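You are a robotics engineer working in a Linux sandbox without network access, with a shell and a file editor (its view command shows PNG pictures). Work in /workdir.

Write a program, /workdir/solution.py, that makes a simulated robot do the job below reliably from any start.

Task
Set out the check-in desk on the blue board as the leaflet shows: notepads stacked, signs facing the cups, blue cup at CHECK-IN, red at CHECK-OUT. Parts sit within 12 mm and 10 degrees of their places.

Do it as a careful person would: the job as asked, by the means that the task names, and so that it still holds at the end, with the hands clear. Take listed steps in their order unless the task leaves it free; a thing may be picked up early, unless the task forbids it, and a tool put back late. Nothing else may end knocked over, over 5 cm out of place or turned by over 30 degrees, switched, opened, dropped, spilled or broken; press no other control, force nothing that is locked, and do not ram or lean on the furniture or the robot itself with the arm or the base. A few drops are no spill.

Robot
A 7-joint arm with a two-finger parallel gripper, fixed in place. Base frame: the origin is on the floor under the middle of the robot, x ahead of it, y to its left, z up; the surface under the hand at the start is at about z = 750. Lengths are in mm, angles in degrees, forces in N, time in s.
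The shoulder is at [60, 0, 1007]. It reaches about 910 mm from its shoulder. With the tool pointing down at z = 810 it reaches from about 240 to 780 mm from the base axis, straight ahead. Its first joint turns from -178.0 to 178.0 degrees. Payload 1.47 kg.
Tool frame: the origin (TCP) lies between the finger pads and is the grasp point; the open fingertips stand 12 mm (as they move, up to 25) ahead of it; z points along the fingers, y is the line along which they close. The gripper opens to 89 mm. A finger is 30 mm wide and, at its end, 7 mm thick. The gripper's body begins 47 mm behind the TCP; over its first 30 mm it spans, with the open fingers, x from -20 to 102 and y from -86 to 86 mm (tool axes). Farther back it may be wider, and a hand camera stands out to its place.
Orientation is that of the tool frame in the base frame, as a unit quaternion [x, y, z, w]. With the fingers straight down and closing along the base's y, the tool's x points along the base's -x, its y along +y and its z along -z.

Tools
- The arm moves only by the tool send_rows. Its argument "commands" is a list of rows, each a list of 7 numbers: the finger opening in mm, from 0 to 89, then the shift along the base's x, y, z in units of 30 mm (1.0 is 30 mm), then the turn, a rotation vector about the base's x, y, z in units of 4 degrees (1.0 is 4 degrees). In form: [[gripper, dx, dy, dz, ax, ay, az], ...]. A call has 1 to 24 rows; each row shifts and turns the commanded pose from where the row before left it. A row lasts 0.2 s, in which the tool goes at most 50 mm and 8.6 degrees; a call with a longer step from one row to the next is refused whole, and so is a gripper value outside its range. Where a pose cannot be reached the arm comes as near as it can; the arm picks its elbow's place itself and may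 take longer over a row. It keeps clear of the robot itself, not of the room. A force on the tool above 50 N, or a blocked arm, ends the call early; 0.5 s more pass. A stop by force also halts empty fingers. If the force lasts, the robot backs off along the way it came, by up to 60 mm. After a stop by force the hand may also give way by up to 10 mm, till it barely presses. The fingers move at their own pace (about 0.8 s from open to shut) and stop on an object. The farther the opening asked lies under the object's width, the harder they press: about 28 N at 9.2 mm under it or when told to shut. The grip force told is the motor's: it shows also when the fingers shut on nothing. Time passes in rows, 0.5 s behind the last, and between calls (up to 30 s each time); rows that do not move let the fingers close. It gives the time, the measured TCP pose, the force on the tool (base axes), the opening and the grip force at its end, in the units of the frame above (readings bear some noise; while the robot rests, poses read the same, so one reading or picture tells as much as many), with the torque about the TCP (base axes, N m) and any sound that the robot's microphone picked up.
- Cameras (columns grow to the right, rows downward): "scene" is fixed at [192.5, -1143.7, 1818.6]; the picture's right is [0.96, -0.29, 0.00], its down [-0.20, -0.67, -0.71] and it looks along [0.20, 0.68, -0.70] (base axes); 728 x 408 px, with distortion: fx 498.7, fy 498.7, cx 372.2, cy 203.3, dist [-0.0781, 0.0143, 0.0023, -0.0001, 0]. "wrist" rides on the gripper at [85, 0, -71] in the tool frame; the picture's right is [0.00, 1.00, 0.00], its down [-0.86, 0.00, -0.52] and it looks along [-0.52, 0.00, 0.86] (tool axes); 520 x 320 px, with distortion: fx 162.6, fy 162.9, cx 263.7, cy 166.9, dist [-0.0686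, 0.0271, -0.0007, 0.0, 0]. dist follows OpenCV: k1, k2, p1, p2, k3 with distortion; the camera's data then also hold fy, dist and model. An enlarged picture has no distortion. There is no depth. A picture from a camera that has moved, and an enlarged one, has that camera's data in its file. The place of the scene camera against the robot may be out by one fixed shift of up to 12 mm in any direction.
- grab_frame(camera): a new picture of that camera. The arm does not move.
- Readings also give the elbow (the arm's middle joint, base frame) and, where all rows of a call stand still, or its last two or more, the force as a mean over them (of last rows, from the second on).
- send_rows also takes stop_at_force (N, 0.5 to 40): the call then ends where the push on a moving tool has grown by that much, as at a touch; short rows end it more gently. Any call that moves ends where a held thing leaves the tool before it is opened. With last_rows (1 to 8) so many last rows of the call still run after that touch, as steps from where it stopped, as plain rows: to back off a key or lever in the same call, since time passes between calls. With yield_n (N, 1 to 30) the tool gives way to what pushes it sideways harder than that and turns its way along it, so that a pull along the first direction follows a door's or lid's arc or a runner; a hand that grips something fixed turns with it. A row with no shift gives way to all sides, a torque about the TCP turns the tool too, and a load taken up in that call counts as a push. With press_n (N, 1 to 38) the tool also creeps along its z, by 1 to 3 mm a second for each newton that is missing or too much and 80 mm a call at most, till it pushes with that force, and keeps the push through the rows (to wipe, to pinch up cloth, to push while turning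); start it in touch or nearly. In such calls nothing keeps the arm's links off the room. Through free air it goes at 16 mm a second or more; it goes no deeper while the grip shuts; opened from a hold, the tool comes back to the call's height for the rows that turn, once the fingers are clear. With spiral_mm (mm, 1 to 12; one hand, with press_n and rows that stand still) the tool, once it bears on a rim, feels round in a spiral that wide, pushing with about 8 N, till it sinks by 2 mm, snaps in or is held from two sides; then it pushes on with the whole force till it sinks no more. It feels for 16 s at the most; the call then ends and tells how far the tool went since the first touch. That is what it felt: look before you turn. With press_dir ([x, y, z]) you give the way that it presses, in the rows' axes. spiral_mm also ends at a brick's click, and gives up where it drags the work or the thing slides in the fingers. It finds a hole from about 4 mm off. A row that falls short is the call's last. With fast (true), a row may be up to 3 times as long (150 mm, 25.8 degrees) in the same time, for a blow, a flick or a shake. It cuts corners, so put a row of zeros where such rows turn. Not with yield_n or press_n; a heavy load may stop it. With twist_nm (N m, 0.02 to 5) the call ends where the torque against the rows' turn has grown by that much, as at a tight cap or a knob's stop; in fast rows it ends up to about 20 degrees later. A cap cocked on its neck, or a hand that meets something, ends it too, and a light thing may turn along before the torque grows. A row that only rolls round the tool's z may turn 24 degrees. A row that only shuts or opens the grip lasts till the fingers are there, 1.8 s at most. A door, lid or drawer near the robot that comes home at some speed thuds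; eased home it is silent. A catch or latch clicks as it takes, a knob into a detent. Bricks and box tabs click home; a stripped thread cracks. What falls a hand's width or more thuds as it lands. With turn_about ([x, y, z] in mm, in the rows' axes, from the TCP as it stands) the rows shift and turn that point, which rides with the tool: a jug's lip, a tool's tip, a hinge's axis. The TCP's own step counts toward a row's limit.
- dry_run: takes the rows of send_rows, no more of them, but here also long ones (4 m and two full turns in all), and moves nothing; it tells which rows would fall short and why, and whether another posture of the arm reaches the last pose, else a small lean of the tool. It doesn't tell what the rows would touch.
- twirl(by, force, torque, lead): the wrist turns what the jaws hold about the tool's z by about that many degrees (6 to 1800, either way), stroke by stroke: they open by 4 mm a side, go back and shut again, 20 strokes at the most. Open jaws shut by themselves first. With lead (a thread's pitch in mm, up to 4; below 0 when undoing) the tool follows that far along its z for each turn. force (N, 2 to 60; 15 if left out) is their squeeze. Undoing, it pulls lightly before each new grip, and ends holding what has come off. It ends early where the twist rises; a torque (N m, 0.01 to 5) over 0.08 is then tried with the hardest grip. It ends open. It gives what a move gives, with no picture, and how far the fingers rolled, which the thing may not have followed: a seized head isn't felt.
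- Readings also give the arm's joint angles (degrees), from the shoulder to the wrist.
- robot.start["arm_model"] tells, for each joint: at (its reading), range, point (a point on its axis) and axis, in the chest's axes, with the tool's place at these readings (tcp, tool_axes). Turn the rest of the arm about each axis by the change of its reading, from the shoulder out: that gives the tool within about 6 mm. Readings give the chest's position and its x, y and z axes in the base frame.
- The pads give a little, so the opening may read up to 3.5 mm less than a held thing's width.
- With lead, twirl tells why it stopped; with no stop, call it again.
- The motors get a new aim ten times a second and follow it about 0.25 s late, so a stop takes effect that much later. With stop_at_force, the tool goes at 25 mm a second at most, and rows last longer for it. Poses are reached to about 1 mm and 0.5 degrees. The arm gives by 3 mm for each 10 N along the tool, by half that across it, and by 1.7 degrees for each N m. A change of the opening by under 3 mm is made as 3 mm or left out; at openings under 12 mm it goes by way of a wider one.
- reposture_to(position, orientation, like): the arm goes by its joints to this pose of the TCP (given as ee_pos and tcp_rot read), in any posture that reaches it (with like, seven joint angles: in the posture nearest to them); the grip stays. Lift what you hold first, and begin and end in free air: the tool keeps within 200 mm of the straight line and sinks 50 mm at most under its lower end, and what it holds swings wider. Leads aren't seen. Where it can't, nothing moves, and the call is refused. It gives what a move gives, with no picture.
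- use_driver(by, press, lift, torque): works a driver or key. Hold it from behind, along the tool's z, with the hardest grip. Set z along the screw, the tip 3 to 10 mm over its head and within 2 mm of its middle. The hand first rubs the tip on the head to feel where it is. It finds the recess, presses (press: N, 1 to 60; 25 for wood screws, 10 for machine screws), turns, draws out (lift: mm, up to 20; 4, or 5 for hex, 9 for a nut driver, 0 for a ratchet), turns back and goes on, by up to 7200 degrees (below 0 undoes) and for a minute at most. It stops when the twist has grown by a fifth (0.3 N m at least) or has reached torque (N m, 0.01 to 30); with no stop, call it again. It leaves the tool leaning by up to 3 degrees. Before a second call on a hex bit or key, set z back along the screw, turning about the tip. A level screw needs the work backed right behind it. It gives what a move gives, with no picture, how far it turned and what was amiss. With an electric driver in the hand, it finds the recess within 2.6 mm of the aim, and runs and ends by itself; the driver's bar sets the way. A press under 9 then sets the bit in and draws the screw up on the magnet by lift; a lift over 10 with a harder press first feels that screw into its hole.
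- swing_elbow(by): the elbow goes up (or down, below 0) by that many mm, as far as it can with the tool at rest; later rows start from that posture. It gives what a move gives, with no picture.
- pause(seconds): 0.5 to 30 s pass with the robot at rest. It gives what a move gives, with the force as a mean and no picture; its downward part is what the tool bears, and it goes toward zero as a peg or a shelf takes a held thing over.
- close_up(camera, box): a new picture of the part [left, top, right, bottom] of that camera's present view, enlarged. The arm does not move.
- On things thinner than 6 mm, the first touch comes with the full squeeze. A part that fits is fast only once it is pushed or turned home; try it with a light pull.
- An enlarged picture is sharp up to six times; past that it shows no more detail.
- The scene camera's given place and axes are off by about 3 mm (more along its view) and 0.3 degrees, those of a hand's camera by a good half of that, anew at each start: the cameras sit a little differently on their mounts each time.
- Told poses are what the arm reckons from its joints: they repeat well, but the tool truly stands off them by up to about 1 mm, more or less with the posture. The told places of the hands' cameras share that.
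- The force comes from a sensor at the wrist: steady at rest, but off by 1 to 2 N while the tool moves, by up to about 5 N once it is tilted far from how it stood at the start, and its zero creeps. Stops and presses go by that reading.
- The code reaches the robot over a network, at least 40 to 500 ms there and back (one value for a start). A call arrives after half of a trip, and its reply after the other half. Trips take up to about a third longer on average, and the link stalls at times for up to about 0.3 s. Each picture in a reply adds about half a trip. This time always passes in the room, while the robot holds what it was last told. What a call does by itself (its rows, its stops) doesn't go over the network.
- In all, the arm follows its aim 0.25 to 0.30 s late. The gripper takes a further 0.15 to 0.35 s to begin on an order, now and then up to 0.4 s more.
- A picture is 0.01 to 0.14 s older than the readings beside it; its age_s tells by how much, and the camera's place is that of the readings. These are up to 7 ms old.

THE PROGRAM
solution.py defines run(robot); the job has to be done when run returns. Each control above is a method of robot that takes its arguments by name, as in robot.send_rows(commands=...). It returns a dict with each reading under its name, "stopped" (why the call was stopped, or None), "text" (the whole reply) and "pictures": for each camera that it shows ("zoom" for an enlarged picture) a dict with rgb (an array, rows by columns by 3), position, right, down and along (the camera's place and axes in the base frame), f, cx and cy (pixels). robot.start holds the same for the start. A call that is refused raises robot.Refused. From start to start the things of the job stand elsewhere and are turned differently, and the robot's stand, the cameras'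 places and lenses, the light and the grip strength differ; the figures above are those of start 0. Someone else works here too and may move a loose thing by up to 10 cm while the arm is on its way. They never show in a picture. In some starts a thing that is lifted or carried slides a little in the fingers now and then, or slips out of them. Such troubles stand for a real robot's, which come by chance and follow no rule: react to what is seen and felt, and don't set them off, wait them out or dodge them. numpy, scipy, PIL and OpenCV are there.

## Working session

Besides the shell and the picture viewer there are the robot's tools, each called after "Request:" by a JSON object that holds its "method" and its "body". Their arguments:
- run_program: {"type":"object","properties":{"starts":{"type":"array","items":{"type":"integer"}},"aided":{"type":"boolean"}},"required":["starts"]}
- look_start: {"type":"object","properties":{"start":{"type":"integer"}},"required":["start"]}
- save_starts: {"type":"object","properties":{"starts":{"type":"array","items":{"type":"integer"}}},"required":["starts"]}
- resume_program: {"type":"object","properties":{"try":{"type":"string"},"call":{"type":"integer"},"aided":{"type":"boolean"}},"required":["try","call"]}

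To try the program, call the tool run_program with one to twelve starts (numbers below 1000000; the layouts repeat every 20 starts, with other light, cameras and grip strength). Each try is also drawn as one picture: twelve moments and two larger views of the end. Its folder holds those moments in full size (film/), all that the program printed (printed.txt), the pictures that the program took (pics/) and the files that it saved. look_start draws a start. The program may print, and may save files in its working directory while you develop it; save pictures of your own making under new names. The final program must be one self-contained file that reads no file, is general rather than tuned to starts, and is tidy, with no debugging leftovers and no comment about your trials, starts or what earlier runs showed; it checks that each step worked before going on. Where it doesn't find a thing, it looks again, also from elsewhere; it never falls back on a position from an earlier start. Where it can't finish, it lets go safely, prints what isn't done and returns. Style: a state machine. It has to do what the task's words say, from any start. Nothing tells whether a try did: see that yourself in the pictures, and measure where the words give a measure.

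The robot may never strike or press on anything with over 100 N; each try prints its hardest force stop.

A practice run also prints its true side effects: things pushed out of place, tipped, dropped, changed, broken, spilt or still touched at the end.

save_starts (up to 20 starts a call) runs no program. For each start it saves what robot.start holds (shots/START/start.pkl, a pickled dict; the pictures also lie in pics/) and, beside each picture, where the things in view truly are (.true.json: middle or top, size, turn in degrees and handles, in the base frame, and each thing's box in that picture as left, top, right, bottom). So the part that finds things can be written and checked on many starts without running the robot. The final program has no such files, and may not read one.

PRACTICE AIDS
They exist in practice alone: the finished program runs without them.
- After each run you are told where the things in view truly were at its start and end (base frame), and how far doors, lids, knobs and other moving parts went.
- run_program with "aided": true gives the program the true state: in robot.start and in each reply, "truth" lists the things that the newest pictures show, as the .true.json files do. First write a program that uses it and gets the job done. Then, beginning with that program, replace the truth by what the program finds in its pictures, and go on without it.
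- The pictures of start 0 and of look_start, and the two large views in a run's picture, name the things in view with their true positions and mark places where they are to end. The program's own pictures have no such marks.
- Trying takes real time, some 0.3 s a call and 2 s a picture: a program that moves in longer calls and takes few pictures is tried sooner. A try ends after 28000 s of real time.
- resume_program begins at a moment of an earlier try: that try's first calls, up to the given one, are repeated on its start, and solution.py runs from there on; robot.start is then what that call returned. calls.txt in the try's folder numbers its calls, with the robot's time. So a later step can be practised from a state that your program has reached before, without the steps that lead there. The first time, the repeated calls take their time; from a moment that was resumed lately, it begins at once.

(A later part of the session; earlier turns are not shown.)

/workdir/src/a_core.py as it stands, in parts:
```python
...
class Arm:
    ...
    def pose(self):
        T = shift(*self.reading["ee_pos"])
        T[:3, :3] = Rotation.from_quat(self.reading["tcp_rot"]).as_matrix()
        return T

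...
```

```bash
cd /workdir && cat > dev/pl.sh <<'EOF'
#!/bin/bash
# pl.sh run : notepad log after the first drop
awk '/^DROPPED/{p=1} p' /workdir/runs/$1/printed.txt | grep -E '^(DROPPED|  push|  confirm|  found\? .*notepad|  plan|[a-z_]+:|stopped|STATE (TAKE|CARRY|SET))' | sed 's/; the commanded pose[^[]*/ /; s/  */ /g; s/notepad/pad/g' | cut -c1-170
EOF
chmod +x dev/pl.sh; dev/pl.sh 032_start159; echo; dev/pl.sh 032_start163
```

```text
DROPPED lower pad [179.5, 157.2, 847.8] {"('yel', [320.0, 127.0, 758.0], 0, [756.0, 761.0])"}
stopped: let go on purpose [179.5, 157.2, 847.8] [ 0. -0.3 0.5]
carry: let go on purpose
 found? lower pad 1 (([258.2, 150.3, 755.9]), (-6.5), (0.17), 0.34, (3.5), 0, True) ERR [-61.8 23.3 -0.1 1.5]
 found? lower pad 3 (([321.1, 126.8, 756.2]), (-8.1), (0.71), 0.98, (3.5), 0, True) ERR [ 1.1 -0.2 0.2 -0.1]
 plan 0 0 None
 push -90.0 [ 321. -230. 756.] 70 0 -1.2 25 0 0 5 [321. 280. 776.]
stopped: stopped in row 23: the force on the tool changed by as much as was asked [321.7, 196.2, 776.0] [ 0.3 -0.2 -0.2]
 confirm lower pad [ 332.7 -223.9 755.9] 0.25 0.01 0.85 [13.4 0. ] VERIFY ERR [-29.3 217.1 -34.1 -5.1]
 found? lower pad 1 (([ 333.4, -230.9, 756. ]), (-5.9), (0.14), 0.0, (3.8), 0, True) ERR [-28.6 210.1 -34. -10.9]
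 found? lower pad 3 (([ 362.4, -433.3, 760.6]), (4.7), (0.6), 0.93, (1.7), 20, True) ERR [ 0.4 7.7 -29.4 -0.3]
 plan 0 0 None
 plan 0 0 None
push: there is no way to push the lower pad
 found? lower pad 1 (([ 361.8, -433.8, 760.3]), (4.5), (0.38), 0.94, (5.0), 20, True) ERR [ -0.2 7.2 -29.7 -0.5]
 found? upper pad 1 (([ 363.2, -441.1, 789.8]), (4.8), (0.65), 0.97, (5.0), 0, True) ERR [ 1.2 -0.1 -0.2 -0.2]
 found? lower pad 3 (([ 362.2, -434.3, 761.3]), (4.6), (0.54), 0.74, (2.7), 20, True) ERR [ 0.2 6.7 -28.7 -0.4]
 plan 0 0 None
 plan 0 0 None
push: there is no way to push the lower pad
 found? lower pad 1 (([ 361.6, -434.5, 761.8]), (4.6), (0.39), 0.94, (5.0), 19, True) ERR [ -0.4 6.5 -28.2 -0.4]
 found? upper pad 1 (([ 363.1, -441. , 789.9]), (4.8), (0.65), 0.97, (5.0), 0, True) ERR [ 1.1 0. -0.1 -0.2]
 found? lower pad 3 (([ 361.1, -440.9, 771.8]), (4.8), (0.5), 0.93, (2.0), 15, True) ERR [ -0.9 0.1 -18.2 -0.2]
 plan 56 56 (9.5, 1.1, 33, [0.97, 0.26, -0.0], [-81.0, 2.0, 3.0], [-88.0, 27.0, 0.0, 111.0, 49.0, 74.0, -37.0], [542.0, -1.0, 780.0])
 confirm lower pad [ 363.6 -436.5 771.6] 0.53 0.96 0.1 [5.1 2.3] APPROACH ERR [ 1.6 4.5 -18.4 1.7]
STATE TAKE lower pad 348.5
 confirm lower pad [ 367.5 -436.5 771.6] 0.0 0.0 0.0 [3.9 0.1] TAKE ERR [ 0.5 4.5 -18.4 1.7]
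take: the lower pad has moved
 found? lower pad 1 (([ 366.2, -441.3, 773. ]), (5.0), (0.33), 0.93, (5.0), 14, True) ERR [ -0.8 -1.3 -17. 0. ]
 found? upper pad 1 (([ 367.8, -440.6, 789.7]), (5.0), (0.66), 0.97, (5.0), 0, True) ERR [ 0.8 -0.6 -0.3 0. ]
 found? lower pad 3 (([ 365.7, -440.8, 772. ]), (5.1), (0.57), 0.91, (2.0), 14, True) ERR [ -1.3 -0.8 -18. 0.1]
 plan 56 56 (12.4, 5.3, 33, [0.88, -0.47, -0.0], [-81.0, -4.0, 3.0], [-95.0, 32.0, -1.0, 135.0, -76.0, -53.0, -96.0], [542.0, -1.0, 780.0])
 confirm lower pad [ 367.7 -436.7 772.3] 0.88 0.95 0.13 [4.5 1.9] APPROACH ERR [ 0.7 3.3 -17.7 0.8]
STATE TAKE lower pad 399.6
 confirm lower pad [ 369.1 -435.6 772.7] 0.79 0.95 0.12 [1.9 0.9] TAKE ERR [ 0.1 4.4 -17.3 1.6]
take: the fingers did not get the lower pad
recover: a pose is out of reach
 found? lower pad 1 (([ 380.2, -439.2, 773.6]), (3.9), (0.34), 0.94, (5.0), 13, True) ERR [ -0.8 -1.2 -16.4 -0.1]
 found? upper pad 1 (([ 381.7, -438.5, 789.6]), (4.3), (0.66), 0.97, (5.0), 0, True) ERR [ 0.7 -0.5 -0.4 0.3]
 found? lower pad 3 (([ 380.2, -438.8, 774.3]), (4.2), (0.6), 0.96, (2.0), 11, True) ERR [ -0.8 -0.8 -15.7 0.2]
 plan 56 56 (9.5, 1.1, 33, [0.97, 0.26, -0.0], [-81.0, 2.0, 3.0], [-87.0, 29.0, 0.0, 111.0, 53.0, 75.0, -40.0], [542.0, -1.0, 780.0])
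 confirm lower pad [ 379.8 -434.9 774. ] 0.8 0.94 0.31 [4. 1.4] APPROACH ERR [ -1.2 3.1 -16. 1.4]
STATE TAKE lower pad 462.2
 confirm lower pad [ 387.9 -428.6 774.2] 0.49 0.75 0.03 [10.2 1.7] TAKE ERR [ 6.9 9.4 -15.8 -0.2]
take: the lower pad has moved
 found? lower pad 1 (([ 381.2, -439. , 776.1]), (4.1), (0.39), 0.95, (5.0), 11, True) ERR [ 0.2 -1. -13.9 0.1]
 found? upper pad 1 (([ 382.2, -438.2, 789.9]), (4.3), (0.67), 0.97, (5.0), 0, True) ERR [ 1.2 -0.2 -0.1 0.3]
 found? lower pad 3 (([ 381.3, -438.6, 777.3]), (4.2), (0.62), 0.97, (2.0), 9, True) ERR [ 0.3 -0.6 -12.7 0.2]
 plan 56 56 (12.7, 5.3, 33, [0.88, -0.47, -0.0], [-81.0, -4.0, 3.0], [-95.0, 35.0, -0.0, 135.0, -73.0, -57.0, 84.0], [542.0, -1.0, 780.0])
 confirm lower pad [ 381.4 -434.3 777.2] 0.81 0.95 0.37 [4.3 1.8] APPROACH ERR [ 0.4 3.7 -12.8 1.4]
STATE TAKE lower pad 513.5
 confirm lower pad [ 380.2 -433.6 777.9] 0.83 0.95 0.25 [1.5 1.2] TAKE ERR [ -0.8 4.4 -12.1 2.5]
STATE CARRY lower pad 526.0
carry: a pose is out of reach
stopped: stopped in row 14: the force on the tool changed by as much as was asked [309.7, -447.0, 833.8] [ 0.8 -0.6 0.1]
 found? lower pad 1 (([ 386.1, -439.9, 779.5]), (3.0), (0.4), 0.97, (5.0), 8, True) ERR [ 1.1 -0.9 -10.5 0. ]
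 found? upper pad 1 (([ 386.4, -439.5, 789.6]), (3.2), (0.67), 0.97, (5.0), 0, True) ERR [ 1.4 -0.5 -0.4 0.2]
 found? lower pad 3 (([ 386.4, -439.7, 782.7]), (3.0), (0.62), 0.98, (2.0), 6, True) ERR [ 1.4 -0.7 -7.3 0. ]
 plan 56 56 (13.2, 1.1, 33, [0.97, 0.26, -0.0], [-81.0, 2.0, 3.0], [-88.0, 31.0, -1.0, 111.0, 58.0, 78.0, 135.0], [542.0, -1.0, 780.0])
 confirm lower pad [ 388.4 -436.1 784.3] 0.64 0.97 0.48 [4.4 1.1] APPROACH ERR [ 3.4 2.9 -5.7 1.1]
STATE TAKE lower pad 584.9
 confirm lower pad [ 389.9 -436.4 783.9] 0.67 0.96 0.3 [1.5 2. ] TAKE ERR [ 1.9 2.6 -6.1 2.6]
STATE CARRY lower pad 597.4
STATE SET_DOWN lower pad 615.9
 push 0 [542. -1. 780.] 70 0 3 25 0 0 0 [387. -0. 795.]
stopped: stopped in row 16: the force on the tool changed by as much as was asked [439.1, -0.0, 794.7] [-0.1 0.1 0.1]
 confirm lower pad [542.9 -1.2 780.5] 0.82 0.96 1.34 [1.2 0.2] VERIFY ERR [ 0.9 -0.2 0.5 0.1]
 plan 56 52 (11.9, 7.2, 33, [0.79, 0.62, -0.0], [-82.0, 5.0, 3.0], [-89.0, 50.0, 0.0, 84.0, 45.0, 103.0, -41.0], [542.0, -1.0, 786.0])
 confirm upper pad [ 379.3 -436.1 789.5] 0.16 0.01 1.13 [7.8 8.3] APPROACH ERR [-162.7 -435.1 9.5 11.5]
approach: the upper pad has moved
 found? upper pad 1 (([ 399.1, -452.1, 789.5]), (10.2), (0.07), 0.0, (4.9), 0, True) ERR [-142.9 -451.1 9.5 10.2]
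 found? upper pad 3 (([ 500.1, -154.2, 796. ]), (-179.7), (0.29), 0.09, (1.2), 0, True) ERR [ -41.9 -153.2 16. -179.7]
 found? upper pad 1 (([ 398.8, -452.1, 789.5]), (10.3), (0.07), 0.0, (11.0), 0, True) ERR [-143.2 -451.1 9.5 10.3]
 found? upper pad 3 (([326.8, 71.6, 756.2]), (-0.3), (0.71), 0.98, (4.7), 0, True) ERR [ 0.8 -0.4 0.2 -0.3]
 plan 0 0 None
 push -90.0 [ 327. -230. 756.] 70 0 -1.2 25 0 0 4 [327. 217. 776.]
stopped: stopped in row 9: the force on the tool changed by as much as was asked [327.2, 187.9, 775.4] [ 0.3 0.1 -0.3]
 confirm upper pad [ 332.7 -224.8 756. ] 0.2 0.01 1.0 [8.3 0.1] VERIFY ERR [ 5.7 -288.8 -0. 0.1]
 found? upper pad 1 (([ 335.1, -224. , 755.6]), (0.1), (0.15), 0.0, (4.0), 0, True) ERR [ 8.1 -288. -0.4 0.1]
 found? upper pad 3 (([327. , 64. , 756.1]), (-0.4), (0.69), 0.96, (1.1), 0, True) ERR [ 0. 0. 0.1 -0.4]
 found? upper pad 1 (([ 335.4, -224.3, 757. ]), (0.2), (0.15), 0.0, (9.8), 0, True) ERR [ 8.4 -288.3 1. 0.2]
 found? upper pad 3 (([327.3, 64.1, 756. ]), (-0.1), (0.69), 0.97, (6.1), 0, True) ERR [ 0.3 0.1 0. -0.1]
 plan 0 0 None
 push -90.0 [ 327. -230. 756.] 70 0 -1.2 25 0 0 4 [327. 209. 776.]
stopped: stopped in row 12: the force on the tool changed by as much as was asked [327.6, 170.3, 775.9] [ 0.6 0.1 -0.2]
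 confirm upper pad [ 332.7 -224.9 756. ] 0.2 0.01 1.0 [7.8 0.1] VERIFY ERR [ 6.7 -270.9 -0. 0. ]
 found? upper pad 1 (([ 335.1, -223.8, 755.5]), (0.0), (0.15), 0.0, (4.0), 0, True) ERR [ 9.1 -269.8 -0.5 0. ]
 found? upper pad 3 (([326.4, 46.5, 756. ]), (-0.2), (0.74), 0.96, (1.3), 0, True) ERR [ 0.4 0.5 0. -0.2]
 plan 0 0 None
 push -90.0 [ 326. -230. 756.] 70 0 -1.2 25 0 0 4 [326. 192. 776.]
stopped: stopped in row 13: the force on the tool changed by as much as was asked [327.4, 147.6, 775.6] [ 0.1 -0.2 0. ]
 confirm upper pad [ 332.7 -224.7 756. ] 0.2 0.01 1.0 [8.6 0.1] VERIFY ERR [ 6.7 -248.7 -0. 0. ]
 found? upper pad 1 (([ 334.9, -224.6, 755.7]), (0.1), (0.15), 0.0, (4.0), 0, True) ERR [ 8.9 -248.6 -0.3 0.1]
 found? upper pad 3 (([326.3, 24.1, 756. ]), (-0.3), (0.71), 0.97, (1.6), 0, True) ERR [ 0.3 0.1 0. -0.3]
 plan 0 0 None
 push -90.0 [ 326. -230. 756.] 70 0 -1.2 25 0 0 4 [326. 169. 776.]
stopped: stopped in row 6: the force on the tool changed by as much as was asked [326.2, 57.0, 775.9] [ 0.6 -0.2 -0.3]
 confirm upper pad [ 333.8 -230. 755.9] 0.2 0.11 1.0 [7.7 3. ] VERIFY ERR [ 5.8 -164. -0.1 3. ]
 found? upper pad 1 (([ 336.2, -235.3, 756.1]), (-4.7), (0.14), 0.07, (4.0), 0, True) ERR [ 8.2 -169.3 0.1 -4.7]
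 found? upper pad 3 (([328.2, -66. , 756. ]), (0.2), (0.67), 0.97, (2.6), 0, True) ERR [0.2 0. 0. 0.2]
 plan 0 0 None
 push -90.0 [ 328. -230. 756.] 70 0 -1.2 25 0 0 4 [328. 79. 776.]
stopped: stopped in row 10: the force on the tool changed by as much as was asked [329.1, 48.7, 776.5] [ 0.6 0. -0.1]
 confirm upper pad [ 330.2 -237.9 755.9] 0.2 0.12 1.0 [7.8 1.7] VERIFY ERR [ 3.2 -162.9 -0.1 1.7]
 found? upper pad 1 (([ 336.2, -243.4, 756. ]), (-4.7), (0.14), 0.07, (4.0), 0, True) ERR [ 9.2 -168.4 0. -4.7]
 found? upper pad 3 (([327.7, -75. , 756. ]), (-0.4), (0.66), 0.96, (2.7), 0, True) ERR [ 0.7 0. 0. -0.4]
 plan 0 0 None
 push -90.0 [ 328. -230. 756.] 70 0 -1.2 25 0 0 4 [328. 70. 776.]
stopped: stopped in row 15: the force on the tool changed by as much as was asked [328.0, 17.9, 776.0] [ 0.7 0. -0.4]
 confirm upper pad [ 329.6 -223.5 755.9] 0.25 0.26 1.0 [7.1 1. ] VERIFY ERR [ 2.6 -118.5 -0.1 1. ]
 found? upper pad 1 (([ 329.5, -243. , 755.5]), (1.0), (0.16), 0.15, (4.0), 0, True) ERR [ 2.5 -138. -0.5 1. ]
 found? upper pad 3 (([ 327.7, -104.8, 756.1]), (-0.1), (0.65), 0.96, (3.0), 0, True) ERR [ 0.7 0.2 0.1 -0.1]
 plan 0 0 None
 push -90.0 [ 328. -230. 756.] 70 0 -1.2 25 0 0 4 [328. 40. 776.]
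stopped: stopped in row 12: the force on the tool changed by as much as was asked [328.8, 2.7, 775.4] [ 0.6 0. -0.4]
 confirm upper pad [ 329.2 -222.1 755.9] 0.27 0.31 1.0 [8.4 1.1] VERIFY ERR [ 2.2 -100.1 -0.1 1. ]
 found? upper pad 1 (([ 327.7, -224.7, 755.3]), (0.3), (0.22), 0.23, (4.0), 0, True) ERR [ 0.7 -102.7 -0.7 0.3]
 found? upper pad 3 (([ 327.5, -121.8, 756.4]), (-0.4), (0.66), 0.97, (3.2), 0, True) ERR [ 0.5 0.2 0.4 -0.4]
 plan 0 0 None
 push -90.0 [ 327. -230. 756.] 70 0 -1.2 25 0 0 4 [328. 23. 776.]
stopped: stopped in row 13: the force on the tool changed by as much as was asked [327.8, -21.3, 775.7] [ 0.5 -0.2 -0.3]
 confirm upper pad [ 329.1 -224.9 755.9] 0.25 0.26 1.43 [5.7 0.4] VERIFY ERR [ 1.1 -78.9 -0.1 0.4]
 found? upper pad 1 (([ 329.1, -226.3, 755.2]), (0.6), (0.26), 0.27, (4.0), 0, True) ERR [ 1.1 -80.3 -0.8 0.6]
 found? upper pad 3 (([ 328.2, -145.8, 756.4]), (0.4), (0.66), 0.97, (3.6), 0, True) ERR [0.2 0.2 0.4 0.4]
 plan 0 0 None
 push -90.0 [ 328. -230. 756.] 70 0 -1.2 25 0 0 4 [328. -1. 776.]
stopped: stopped in row 22: the force on the tool changed by as much as was asked [328.7, -76.8, 776.6] [ 0.2 -0.2 -0.4]
 confirm upper pad [ 327.7 -235. 756. ] 0.33 0.36 1.5 [4.7 0.2] VERIFY ERR [ 0.7 -35. -0. -0.3]
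 found? upper pad 1 (([ 327.8, -215.4, 755.3]), (-0.2), (0.43), 0.55, (4.0), 0, True) ERR [ 0.8 -15.4 -0.7 -0.2]
 found? upper pad 3 (([ 327.8, -200. , 755.9]), (-0.3), (0.68), 0.95, (4.0), 0, True) ERR [ 0.8 0. -0.1 -0.3]
 plan 0 0 None
 push -90.0 [ 328. -230. 756.] 70 0 -1.2 25 0 0 3 [328. -55. 776.]
stopped: stopped in row 11: the force on the tool changed by as much as was asked [327.6, -91.0, 776.4] [ 0.3 -0.5 -0.2]
 confirm upper pad [ 327.8 -230.3 756. ] 0.51 0.57 1.56 [0.1 0.2] VERIFY ERR [ 0.8 -14.3 -0. 0.1]
 found? upper pad 1 (([ 327.5, -215.4, 755.8]), (0.0), (0.67), 0.95, (4.0), 0, True) ERR [ 0.5 0.6 -0.2 0. ]
 plan 0 0 None
 push -90.0 [ 327. -230. 756.] 70 0 -1.2 25 0 0 3 [328. -70. 776.]
 confirm upper pad [ 327.5 -229.5 756. ] 0.75 0.95 1.6 [0.9 0. ] VERIFY ERR [ 0.5 0.5 -0. -0.1]

DROPPED lower pad [266.1, -277.6, 884.5] {"('yel', [374.0, -265.0, 758.0], 0, [756.0, 761.0])"}
stopped: let go on purpose [266.1, -277.6, 884.5] [ 1.3 -0.2 -0.6]
carry: let go on purpose
 found? lower pad 1 (([ 334.5, -273.5, 755.7]), (-0.3), (0.24), 0.69, (5.0), 0, True) ERR [-39.5 -8.5 -0.3 -7.3]
 found? lower pad 3 (([ 372.3, -264.9, 756.3]), (6.8), (0.72), 0.96, (5.0), 0, True) ERR [-1.7 0.1 0.3 -0.2]
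 plan 0 0 None
 push -90.0 [ 372. -280. 756.] 70 0 -1.2 25 0 0 1 [ 373. -116. 776.]
 confirm lower pad [ 370.4 -282.9 757. ] 0.76 0.98 1.25 [3.3 2.8] VERIFY ERR [-1.6 0.1 1. -0.3]
 plan 0 0 None
 push 180 [ 254. -280. 756.] 70 -24 -1.2 25 0 0 6 [ 500. -259. 776.]
 confirm lower pad [ 255. -282. 757.4] 0.76 0.99 1.47 [2.6 0.2] VERIFY ERR [-1. -0. 1.4 0. ]
 plan 56 56 (7.4, 3.9, 33, [0.88, 0.47, -0.0], [-81.0, 4.0, 3.0], [-109.0, 28.0, 0.0, 130.0, 37.0, 85.0, -63.0], [540.0, -51.0, 780.0])
 confirm lower pad [ 254.8 -283.5 756.4] 0.81 0.99 1.67 [1.7 0.2] APPROACH ERR [-1.2 -1.5 0.4 0. ]
STATE TAKE lower pad 321.5
 confirm lower pad [ 254.4 -283.9 756.2] 0.85 0.99 1.41 [0.7 0.2] TAKE ERR [-1.6 -1.9 0.2 -0.1]
STATE CARRY lower pad 336.3
STATE SET_DOWN lower pad 353.9
 push 0 [540. -51. 780.] 70 0 3 25 0 0 0 [385. -50. 795.]
stopped: stopped in row 16: the force on the tool changed by as much as was asked [438.5, -50.7, 795.2] [-0.8 -0.2 0.5]
 confirm lower pad [541.1 -50.2 780.8] 0.78 0.92 1.44 [1.2 0.1] VERIFY ERR [-0.9 -1.2 0.8 -0. ]
 plan 56 56 (13.9, 7.2, 33, [0.79, -0.62, -0.0], [-82.0, -5.0, 3.0], [97.0, 33.0, -1.0, 115.0, -44.0, 93.0, 51.0], [540.0, -51.0, 786.0])
 confirm upper pad [334.8 361.3 790.5] 0.79 0.93 1.53 [1.9 0.1] APPROACH ERR [-1.2 -1.7 0.5 -0.5]
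STATE TAKE upper pad 405.1
 confirm upper pad [335. 360.7 790.6] 0.79 0.94 1.44 [0.6 0.2] TAKE ERR [-1. -2.3 0.6 -0.4]
STATE CARRY upper pad 420.1
DROPPED upper pad [171.1, 133.9, 860.4] {"('yel', [304.0, 100.0, 758.0], 0, [756.0, 761.0])"}
stopped: let go on purpose [171.1, 133.9, 860.4] [ 0.3 -0.5 -0.1]
carry: let go on purpose
 found? upper pad 1 (([257.8, 129.4, 755.5]), (0.1), (0.19), 0.33, (4.0), 0, True) ERR [-46.2 29.4 -0.5 7.1]
 found? upper pad 3 (([302.5, 98.3, 756.2]), (-7.2), (0.68), 0.98, (3.9), 0, True) ERR [-1.5 -1.7 0.2 -0.2]
 plan 0 0 None
 push -90.0 [ 302. -280. 756.] 70 0 -1.2 25 0 0 8 [303. 247. 776.]
stopped: stopped in row 14: the force on the tool changed by as much as was asked [302.0, 103.9, 775.6] [ 0.1 -0.3 0.4]
 confirm upper pad [ 312.3 -287.7 756.1] 0.33 0.06 0.33 [12.7 0.1] VERIFY ERR [ 3.3 -268.7 0.1 -0.2]
 found? upper pad 1 (([ 294.3, -278.2, 755.9]), (-1.3), (0.16), 0.0, (5.0), 0, True) ERR [ -14.7 -259.2 -0.1 -1.3]
 found? upper pad 3 (([307.1, -18.9, 756.4]), (-0.5), (0.64), 0.97, (2.1), 0, True) ERR [-1.9 0.1 0.4 -0.5]
 plan 0 0 None
 push -90.0 [ 307. -280. 756.] 70 0 -1.2 25 0 0 7 [307. 126. 776.]
stopped: stopped in row 11: the force on the tool changed by as much as was asked [306.8, 89.8, 775.8] [-0.3 -0.3 0.3]
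 confirm upper pad [ 297. -287.3 756.1] 0.29 0.32 0.16 [12. 0.1] VERIFY ERR [ -12. -253.3 0.1 -0.2]
 found? upper pad 1 (([ 294.5, -278. , 755.9]), (-1.2), (0.16), 0.0, (5.0), 0, True) ERR [ -14.5 -244. -0.1 -1.2]
 found? upper pad 3 (([307.5, -34.2, 756.6]), (-0.2), (0.64), 0.97, (2.2), 0, True) ERR [-1.5 -0.2 0.6 -0.2]
 plan 0 0 None
 push -90.0 [ 307. -280. 756.] 70 0 -1.2 25 0 0 7 [308. 111. 776.]
stopped: stopped in row 10: the force on the tool changed by as much as was asked [308.7, 79.1, 776.3] [-0.3 -0.1 0.2]
 confirm upper pad [ 297.1 -271.9 756.1] 0.31 0.32 0.19 [13. 0.] VERIFY ERR [ -11.9 -227.9 0.1 -0.1]
 found? upper pad 1 (([ 294.8, -276.5, 755.9]), (-1.3), (0.15), 0.0, (5.0), 0, True) ERR [ -14.2 -232.5 -0.1 -1.3]
 found? upper pad 3 (([307.5, -44.5, 756.5]), (-0.2), (0.62), 0.97, (2.4), 0, True) ERR [-1.5 -0.5 0.5 -0.2]
 plan 0 0 None
 push -90.0 [ 307. -280. 756.] 70 0 -1.2 25 0 0 6 [308. 101. 776.]
stopped: stopped in row 11: the force on the tool changed by as much as was asked [307.7, 64.2, 776.2] [ 0.1 -0.2 0.3]
 confirm upper pad [ 296.8 -277. 756.1] 0.25 0.19 0.27 [10.9 0.3] VERIFY ERR [ -12.2 -217. 0.1 -0.4]
 found? upper pad 1 (([ 294.6, -269.6, 756.1]), (-1.0), (0.24), 0.0, (5.0), 0, True) ERR [ -14.4 -209.6 0.1 -1. ]
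 found? upper pad 3 (([307.7, -59.6, 756.2]), (-0.1), (0.63), 0.97, (2.6), 0, True) ERR [-1.3 0.4 0.2 -0.1]
 plan 0 0 None
 push -90.0 [ 307. -280. 756.] 70 0 -1.2 25 0 0 6 [308. 85. 776.]
stopped: stopped in row 9: the force on the tool changed by as much as was asked [307.8, 58.5, 775.4] [ 0. -0.4 0.3]
 confirm upper pad [ 312.7 -282.9 756.1] 0.3 0.08 0.31 [5.8 0.2] VERIFY ERR [ 3.7 -217.9 0.1 0.1]
 found? upper pad 1 (([ 294. , -274.7, 756. ]), (-0.4), (0.24), 0.0, (5.0), 0, True) ERR [ -15. -209.7 0. -0.4]
 found? upper pad 3 (([308.1, -65. , 756.4]), (-0.1), (0.63), 0.97, (2.7), 0, True) ERR [-0.9 0. 0.4 -0.1]
 plan 0 0 None
 push -90.0 [ 308. -280. 756.] 70 0 -1.2 25 0 0 6 [308. 80. 776.]
stopped: stopped in row 12: the force on the tool changed by as much as was asked [308.4, 41.8, 775.3] [-0.1 -0.4 0.2]
 confirm upper pad [ 313.3 -280.9 756.1] 0.29 0.08 0.34 [5.5 1. ] VERIFY ERR [ 3.3 -197.9 0.1 0.9]
 found? upper pad 1 (([ 294. , -278.1, 756.8]), (-0.2), (0.28), 0.0, (5.0), 0, True) ERR [ -16. -195.1 0.8 -0.2]
 found? upper pad 3 (([309.1, -83. , 756.3]), (0.3), (0.62), 0.97, (2.8), 0, True) ERR [-0.9 0. 0.3 0.3]
 plan 0 0 None
 push -90.0 [ 309. -280. 756.] 70 0 -1.2 25 0 0 6 [309. 62. 776.]
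stopped: stopped in row 9: the force on the tool changed by as much as was asked [310.1, 32.3, 776.4] [-0.3 -0.2 0.4]
 confirm upper pad [ 309.2 -288.4 756.1] 0.24 0.11 0.33 [8.1 0.3] VERIFY ERR [ -0.8 -197.4 0.1 -0.4]
 found? upper pad 1 (([ 296.7, -286.3, 756.6]), (-0.1), (0.27), 0.0, (5.0), 0, True) ERR [ -13.3 -195.3 0.6 -0.1]
 found? upper pad 3 (([308.8, -91.4, 756.4]), (-0.0), (0.63), 0.98, (2.9), 0, True) ERR [-1.2 -0.4 0.4 0. ]
 plan 0 0 None
 push -90.0 [ 309. -280. 756.] 70 0 -1.2 25 0 0 6 [309. 54. 776.]
stopped: stopped in row 13: the force on the tool changed by as much as was asked [308.7, 7.5, 775.9] [-0.4 -0.3 0.2]
 confirm upper pad [ 313.6 -271.9 756.1] 0.25 0.22 0.29 [9.9 3.5] VERIFY ERR [ 3.6 -155.9 0.1 3.5]
 found? upper pad 1 (([ 295.2, -284.5, 755.8]), (-1.0), (0.16), 0.06, (5.0), 0, True) ERR [ -14.8 -168.5 -0.2 -1. ]
 found? upper pad 3 (([ 308.4, -116. , 756. ]), (-0.2), (0.62), 0.97, (3.2), 0, True) ERR [-1.6 0. 0. -0.2]
 plan 0 0 None
 push -90.0 [ 308. -280. 756.] 70 0 -1.2 25 0 0 6 [309. 29. 776.]
stopped: stopped in row 12: the force on the tool changed by as much as was asked [309.2, -12.7, 775.6] [-0.1 -0.3 0.4]
 confirm upper pad [ 310.2 -290.8 756. ] 0.24 0.24 0.25 [10.7 0.7] VERIFY ERR [ 0.2 -153.8 0. 0.6]
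 found? upper pad 1 (([ 300.6, -281.9, 756. ]), (-5.5), (0.16), 0.13, (5.0), 0, True) ERR [ -9.4 -144.9 0. -5.5]
 found? upper pad 3 (([ 308.8, -137.7, 756.3]), (-0.0), (0.63), 0.97, (3.6), 0, True) ERR [-1.2 -0.7 0.3 0. ]
 plan 0 0 None
 push -90.0 [ 309. -280. 756.] 70 0 -1.2 25 0 0 6 [309. 7. 776.]
stopped: stopped in row 9: the force on the tool changed by as much as was asked [308.7, -20.6, 776.2] [-0.3 -0.1 0.4]
 confirm upper pad [ 310.1 -290.1 756.1] 0.21 0.16 0.25 [9.9 0.7] VERIFY ERR [ 0.1 -146.1 0.1 0.6]
 found? upper pad 1 (([ 301.1, -279.7, 756.2]), (-5.9), (0.17), 0.15, (5.0), 0, True) ERR [ -8.9 -135.7 0.2 -5.9]
 found? upper pad 3 (([ 308.7, -144.7, 756.4]), (-0.0), (0.63), 0.98, (3.7), 0, True) ERR [-1.3 -0.7 0.4 0. ]
 plan 0 0 None
 push -90.0 [ 309. -280. 756.] 70 0 -1.2 25 0 0 6 [309. 0. 776.]
stopped: stopped in row 10: the force on the tool changed by as much as was asked [308.5, -28.6, 776.5] [ 0. -0.2 0.3]
 confirm upper pad [ 310.7 -291.3 756.1] 0.22 0.22 0.23 [11.2 1.5] VERIFY ERR [ 0.7 -138.3 0.1 1.4]
 found? upper pad 1 (([ 301.3, -279.5, 756.1]), (-5.8), (0.17), 0.17, (5.0), 0, True) ERR [ -8.7 -126.5 0.1 -5.8]
 found? upper pad 3 (([ 309.3, -153.1, 756.8]), (-0.0), (0.63), 0.97, (3.9), 0, True) ERR [-0.7 -0.1 0.8 0. ]
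```

```bash
cd /workdir && dev/pl.sh 032_start161 | grep -v 'found? .* 1 ((' | head -42; echo; dev/pl.sh 032_start164 | grep -v 'found? .* 1 (('
```

```text
DROPPED lower pad [320.5, 304.5, 943.0] {"('yel', [401.0, 304.0, 786.0], 14, [756.0, 815.0])"}
stopped: let go on purpose [320.5, 304.5, 943.0] [-0.1 1. -1.2]
carry: let go on purpose
 found? lower pad 3 (([401.2, 303.5, 782.7]), (-3.8), (0.61), 0.96, (5.0), 14, True) ERR [ 0.2 -0.5 26.7 0.2] tilt 14
 plan 0 0 None
 plan 0 0 None
 push 180 [334. 300. 790.] 70 0 3 25 0 0 6 [537. 310. 786.]
 confirm lower pad [332.5 289.9 790.1] 0.41 0.94 1.05 [10.4 0.7] VERIFY ERR [-3.5 5.9 34.1 -2.8] tilt 13
 plan 56 56 (11.0, 3.9, 33, [0.88, -0.47, -0.0], [-81.0, -4.0, 3.0], [98.0, 20.0, 0.0, 136.0, -49.0, 84.0, 58.0], [541.0, -51.0, 780.0])
 confirm lower pad [331.7 295.8 789.7] 0.42 0.91 1.35 [6. 1.8] APPROACH ERR [-4.3 11.8 33.7 -4.6] tilt 13
STATE TAKE lower pad 338.5
 confirm lower pad [343. 288.3 789.5] 0.4 0.91 1.5 [13.5 1.9] TAKE ERR [-4. 9.3 33.5 -4.5] tilt 13
take: the lower pad has moved
 found? lower pad 3 (([346.7, 278.1, 778.4]), (3.2), (0.64), 0.98, (5.0), 13, True) ERR [-0.3 0.1 22.4 0.2] tilt 13
 plan 0 0 None
 plan 0 0 None
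 push 90.0 [341. 396. 790.] 70 0 -1.2 25 0 0 1 [354. 134. 775.]
stopped: stopped in row 23: the force on the tool changed by as much as was asked [349.6, 219.3, 775.0] [-0.4 0.4 0.3]
 confirm lower pad [348.5 402.8 789.8] 0.27 0.74 0.6 [10.3 4.5] VERIFY ERR [ 3.5 71.8 39.8 -4.6] tilt 22
 found? lower pad 3 (([344.2, 331.3, 787.5]), (3.1), (0.66), 0.97, (4.6), 22, True) ERR [-0.8 0.3 37.5 0.1] tilt 22
 plan 0 0 None
 plan 0 0 None
 push 180 [333. 331. 790.] 70 0 3 25 0 0 1 [473. 338. 790.]
 confirm lower pad [331.2 339. 789.9] 0.44 0.91 1.09 [8.5 6.9] VERIFY ERR [-0.8 15. 39.9 -7. ] tilt 20
 plan 40 40 (28.8, 3.9, 33, [0.88, -0.47, -0.0], [-81.0, -4.0, 3.0], [97.0, 30.0, -1.0, 118.0, -44.0, 90.0, 54.0], [541.0, -51.0, 780.0])
 confirm lower pad [332. 347.2 790.1] 0.38 0.89 1.3 [8.1 0.1] APPROACH ERR [-0. 23.2 40.1 -6.9] tilt 20
STATE TAKE lower pad 494.3
 confirm lower pad [332.9 352.9 790.3] 0.41 0.93 1.28 [5.9 0.5] TAKE ERR [-0.1 28.9 36.3 -5.5] tilt 18
take: the lower pad has moved
 found? lower pad 3 (([332.6, 323.5, 786.5]), (2.3), (0.61), 0.98, (4.8), 19, True) ERR [-0.4 -0.5 36.5 0.3] tilt 20
 plan 24 24 (25.1, 7.2, 33, [0.79, -0.62, -0.0], [-82.0, -5.0, 3.0], [94.0, 16.0, 0.0, 135.0, -45.0, 77.0, 67.0], [541.0, -51.0, 780.0])
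 confirm lower pad [332.8 325.6 786.8] 0.81 0.98 1.27 [2.1 0.5] APPROACH ERR [-0.2 1.6 36.8 0.2] tilt 20
STATE TAKE lower pad 552.7
 confirm lower pad [332.5 325.6 786.8] 0.82 0.95 1.31 [0.3 0.6] TAKE ERR [-0.5 1.6 36.8 -0.1] tilt 20
STATE CARRY lower pad 567.0
STATE SET_DOWN lower pad 585.4
 push 0 [541. -51. 780.] 70 0 3 25 0 0 0 [386. -51. 795.]
stopped: stopped in row 16: the force on the tool changed by as much as was asked [438.8, -50.6, 796.0] [-1.3 0.2 0.1]
 confirm lower pad [541.8 -54.4 780.7] 0.75 0.95 1.37 [3.8 0.2] VERIFY ERR [-0.2 -0.4 0.7 0.1]
 plan 56 56 (8.5, 3.9, 33, [0.88, 0.47, -0.0], [-81.0, 4.0, 3.0], [-98.0, 31.0, 0.0, 118.0, 61.0, 81.0, -48.0], [541.0, -51.0, 786.0])
 confirm upper pad [ 334.3 -472.7 789.6] 0.75 0.98 1.68 [2.2 0.3] APPROACH ERR [-0.7 2.3 -0.4 0.1]
STATE TAKE upper pad 633.2

DROPPED lower pad [211.9, -304.0, 880.4] {"('yel', [359.0, -279.0, 758.0], 0, [756.0, 761.0])"}
stopped: let go on purpose [211.9, -304.0, 880.4] [ 0.1 -0.1 -0.3]
carry: let go on purpose
 found? lower pad 3 (([ 360. , -279. , 756.1]), (5.0), (0.66), 0.96, (4.8), 0, True) ERR [1. 0. 0.1 0. ]
 plan 0 0 None
 push -90.0 [ 360. -331. 756.] 70 0 -1.2 25 0 0 1 [ 360. -131. 776.]
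stopped: stopped in row 17: the force on the tool changed by as much as was asked [360.0, -189.9, 776.3] [-0.2 -0.3 -0.4]
 confirm lower pad [ 356. -326.6 756.1] 0.48 0.58 1.55 [5.6 0.1] VERIFY ERR [ 1. -14.6 0.1 -0. ]
 found? lower pad 3 (([ 355.8, -312.5, 755.5]), (0.2), (0.65), 0.96, (5.0), 0, True) ERR [ 0.8 -0.5 -0.5 0.2]
 plan 0 0 None
 push -90.0 [ 356. -331. 756.] 70 0 -1.2 25 0 0 1 [ 356. -167. 776.]
 confirm lower pad [ 355.3 -328.7 756.1] 0.73 0.98 1.59 [2. 0.3] VERIFY ERR [ 1.3 1.3 0.1 -0.3]
 plan 0 0 None
 push 180 [ 256. -331. 756.] 70 0 -1.2 7 0 0 1 [ 466. -329. 776.]
stopped: stopped in row 16: the force on the tool changed by as much as was asked [409.6, -328.7, 775.7] [0.1 0.5 0.1]
 confirm lower pad [ 257. -329.2 756. ] 0.31 0.8 1.35 [2. 0.2] VERIFY ERR [-44. 0.8 -0. 0.2]
 found? lower pad 3 (([ 302.3, -330.7, 755.3]), (0.3), (0.57), 0.95, (4.9), 0, True) ERR [ 1.3 -0.7 -0.7 0.3]
 plan 0 0 None
push: there is no way to push the lower pad
 plan 0 0 None
 push 180 [ 256. -331. 756.] 70 0 -1.2 25 0 0 1 [ 431. -331. 775.]
stopped: stopped in row 4: the force on the tool changed by as much as was asked [422.8, -330.5, 775.3] [ 0.1 0.1 -0.2]
 confirm lower pad [ 258.5 -329.2 756. ] 0.31 0.81 1.35 [3.2 0.5] VERIFY ERR [-42.5 0.8 -0. 0.5]
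 found? lower pad 3 (([ 302.4, -330.5, 755.3]), (0.4), (0.56), 0.95, (4.9), 0, True) ERR [ 1.4 -0.5 -0.7 0.4]
 plan 0 0 None
push: there is no way to push the lower pad
 plan 0 0 None
push: there is no way to push the lower pad
 plan 0 0 None
push: there is no way to push the lower pad
 plan 0 0 None
 push 180 [ 256. -331. 756.] 70 0 -1.2 25 0 0 1 [ 431. -331. 775.]
 confirm lower pad [ 256.1 -329.6 756. ] 0.65 0.98 1.44 [1.1 0.1] VERIFY ERR [ 1.1 0.4 -0. -0.1]
 plan 56 56 (4.8, 1.1, 33, [0.97, 0.26, -0.0], [-81.0, 2.0, 3.0], [-110.0, 27.0, 0.0, 130.0, 48.0, 80.0, -65.0], [543.0, -101.0, 780.0])
 confirm lower pad [ 256.2 -329.3 755.8] 0.77 0.98 1.78 [0.4 0.2] APPROACH ERR [ 1.2 0.7 -0.2 0. ]
STATE TAKE lower pad 566.7
 confirm lower pad [ 256. -329. 755.5] 0.77 0.98 1.49 [0.4 0.1] TAKE ERR [ 1. 1. -0.5 0.1]
STATE CARRY lower pad 579.3
STATE SET_DOWN lower pad 596.5
 push 0 [ 543. -101. 780.] 70 0 3 25 0 0 0 [ 388. -101. 795.]
stopped: stopped in row 15: the force on the tool changed by as much as was asked [439.9, -100.8, 796.1] [-0.4 -0.3 -0.1]
 confirm lower pad [ 542.7 -101.8 780.6] 0.79 0.97 1.44 [1.3 0.3] VERIFY ERR [0.7 0.2 0.6 0.3]
 plan 48 48 (15.3, 3.9, 33, [0.88, -0.47, -0.0], [-81.0, -4.0, 3.0], [101.0, 18.0, 0.0, 139.0, -53.0, 81.0, 58.0], [543.0, -101.0, 786.0])
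 confirm upper pad [321.6 323.9 789. ] 0.78 0.97 1.58 [1.7 0.2] APPROACH ERR [ 0.6 1.9 -1. 0.1]
STATE TAKE upper pad 644.6
 confirm upper pad [321.6 324. 788.9] 0.77 0.95 1.38 [0.2 0.3] TAKE ERR [ 0.6 2. -1.1 0.4]
STATE CARRY upper pad 657.5
DROPPED upper pad [306.4, 238.1, 945.8] {"('yel', [406.0, 234.0, 785.0], 13, [756.0, 813.0])"}
stopped: let go on purpose [306.4, 238.1, 945.8] [ 0. -1. 0.7]
carry: let go on purpose
 found? upper pad 3 (([406.4, 235.5, 781.6]), (-0.6), (0.63), 0.97, (4.9), 13, True) ERR [ 0.4 1.5 25.6 0.4] tilt 13
 plan 0 0 None
 plan 0 0 None
 push 180 [339. 223. 790.] 70 0 3 25 0 0 17 [543. 260. 790.]
 confirm upper pad [339.2 213. 789.3] 0.37 0.88 1.48 [10.2 1.7] VERIFY ERR [-3.8 12. 33.3 -2.5] tilt 12
 plan 24 24 (15.8, 7.2, 33, [0.79, -0.62, -0.0], [-82.0, -5.0, 3.0], [97.0, 12.0, 1.0, 151.0, -47.0, 82.0, 61.0], [543.0, -101.0, 786.0])
 confirm upper pad [342.5 208.8 789.4] 0.41 0.96 1.55 [5.4 1.8] APPROACH ERR [-0.5 7.8 33.4 -0.6] tilt 12
STATE TAKE upper pad 750.9
 confirm upper pad [353.3 205.6 789.5] 0.33 0.96 1.44 [11.2 0.6] TAKE ERR [-10.7 6.6 33.5 1. ] tilt 12
take: the upper pad has moved
 found? upper pad 3 (([364.5, 201. , 776.3]), (10.0), (0.62), 0.98, (5.0), 12, True) ERR [ 0.5 2. 20.3 0. ] tilt 12
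 plan 0 0 None
 plan 0 0 None
 push 180 [343. 197. 789.] 70 0 3 25 0 0 19 [492. 224. 784.]
 confirm upper pad [340.4 195. 789.5] 0.42 0.94 1.53 [3.7 3.3] VERIFY ERR [-3.6 2. 33.5 -3. ] tilt 12
 plan 32 32 (19.5, 7.2, 33, [0.79, -0.62, -0.0], [-82.0, -5.0, 3.0], [98.0, 11.0, -0.0, 153.0, -46.0, 82.0, -118.0], [543.0, -101.0, 786.0])
 confirm upper pad [342.7 198.1 789.3] 0.41 0.92 1.41 [3.9 2.1] APPROACH ERR [-1.3 5.1 33.3 -0.9] tilt 12
STATE TAKE upper pad 828.8
 confirm upper pad [337.7 190.9 789.1] 0.29 0.87 1.12 [8.8 1.3] TAKE ERR [-28.3 -0.1 33.1 -1.2] tilt 11
take: the upper pad has moved
 found? upper pad 3 (([366.3, 192.9, 775.3]), (9.3), (0.62), 0.98, (5.0), 11, True) ERR [ 0.3 1.9 19.3 0.3] tilt 11
 plan 0 0 None
 plan 0 0 None
 push 180 [345. 189. 789.] 70 0 3 25 0 0 20 [494. 216. 783.]
 confirm upper pad [342.7 184. 789.4] 0.39 0.93 1.52 [5.4 2.8] VERIFY ERR [-3.3 -0. 33.4 -2.6] tilt 11
 plan 32 32 (15.8, 7.2, 33, [0.79, -0.62, -0.0], [-82.0, -5.0, 3.0], [96.0, 9.0, 1.0, 155.0, -47.0, 81.0, 63.0], [543.0, -101.0, 786.0])
 confirm upper pad [346.4 187. 789.1] 0.42 0.96 1.54 [4.7 2.4] APPROACH ERR [ 0.4 3. 33.1 -0.2] tilt 11
STATE TAKE upper pad 915.1
 confirm upper pad [347.2 181.9 789.3] 0.34 0.93 1.44 [5.2 2.9] TAKE ERR [-22.8 -0.1 33.3 -1.1] tilt 10
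take: the upper pad has moved
 found? upper pad 3 (([370.8, 183.7, 774.5]), (8.0), (0.63), 0.98, (5.0), 10, True) ERR [-0.2 1.7 18.5 0. ] tilt 10
 plan 0 0 None
 plan 0 0 None
 push 90.0 [345. 327. 790.] 45 12 -1.2 25 0 0 1 [385. 39. 779.]
stopped: stopped in row 3: the force on the tool changed by as much as was asked [385.2, 42.2, 780.0] [-0.5 1.2 3. ]
 confirm upper pad [348.2 332.9 789.9] 0.26 0.32 0.22 [6.7 0.2] VERIFY ERR [-22.8 150.9 33.9 2.5] tilt 10
 found? upper pad 3 (([370.5, 183.1, 774.2]), (8.0), (0.64), 0.97, (4.1), 10, True) ERR [-0.5 1.1 18.2 0. ] tilt 10
 plan 0 0 None
 plan 0 0 None
 push 180 [347. 179. 789.] 70 0 3 25 0 0 20 [499. 206. 783.]
 confirm upper pad [345. 171.8 789.5] 0.39 0.93 1.52 [7.2 2.9] VERIFY ERR [-4. -1.2 33.5 -2.6] tilt 10
 plan 32 32 (16.6, 5.3, 33, [0.88, -0.47, -0.0], [-81.0, -4.0, 3.0], [99.0, 1.0, 1.0, 165.0, -53.0, 77.0, 66.0], [543.0, -101.0, 786.0])
 confirm upper pad [348.5 173.7 789.3] 0.4 0.95 1.58 [4.1 2. ] APPROACH ERR [-0.5 0.7 33.3 -0.6] tilt 10
STATE TAKE upper pad 1048.8
 confirm upper pad [359.2 171.2 789.3] 0.36 0.94 1.5 [11. 1.8] TAKE ERR [-14.8 0.2 33.3 0.6] tilt 10
take: the upper pad has moved
 found? upper pad 3 (([374.3, 173.3, 773.6]), (7.4), (0.63), 0.98, (4.9), 10, True) ERR [ 0.3 2.3 17.6 0.4] tilt 10
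 plan 0 0 None
 plan 0 0 None
 push 90.0 [346. 327. 790.] 45 12 -1.2 25 0 0 1 [388. 29. 779.]
stopped: stopped in row 4: the force on the tool changed by as much as was asked [388.7, 29.2, 780.0] [ 0. -0.3 1.2]
push: stopped in row 4: the force on the tool changed by as much as was asked 
 plan 0 0 None
 plan 0 0 None
 push 90.0 [346. 327. 790.] 70 0 -1.2 25 0 0 1 [400. 29. 775.]
stopped: stopped in row 16: the force on the tool changed by as much as was asked [390.4, 82.4, 775.4] [-0.1 -0.3 -0.2]
 confirm upper pad [343.9 338.3 789.9] 0.38 0.33 0.31 [11.3 1.6] VERIFY ERR [-20.1 134.3 33.9 -1.4] tilt 12
 found? upper pad 3 (([364.3, 205.5, 776.4]), (10.3), (0.66), 0.98, (4.3), 12, True) ERR [ 0.3 1.5 20.4 0.3] tilt 12
```

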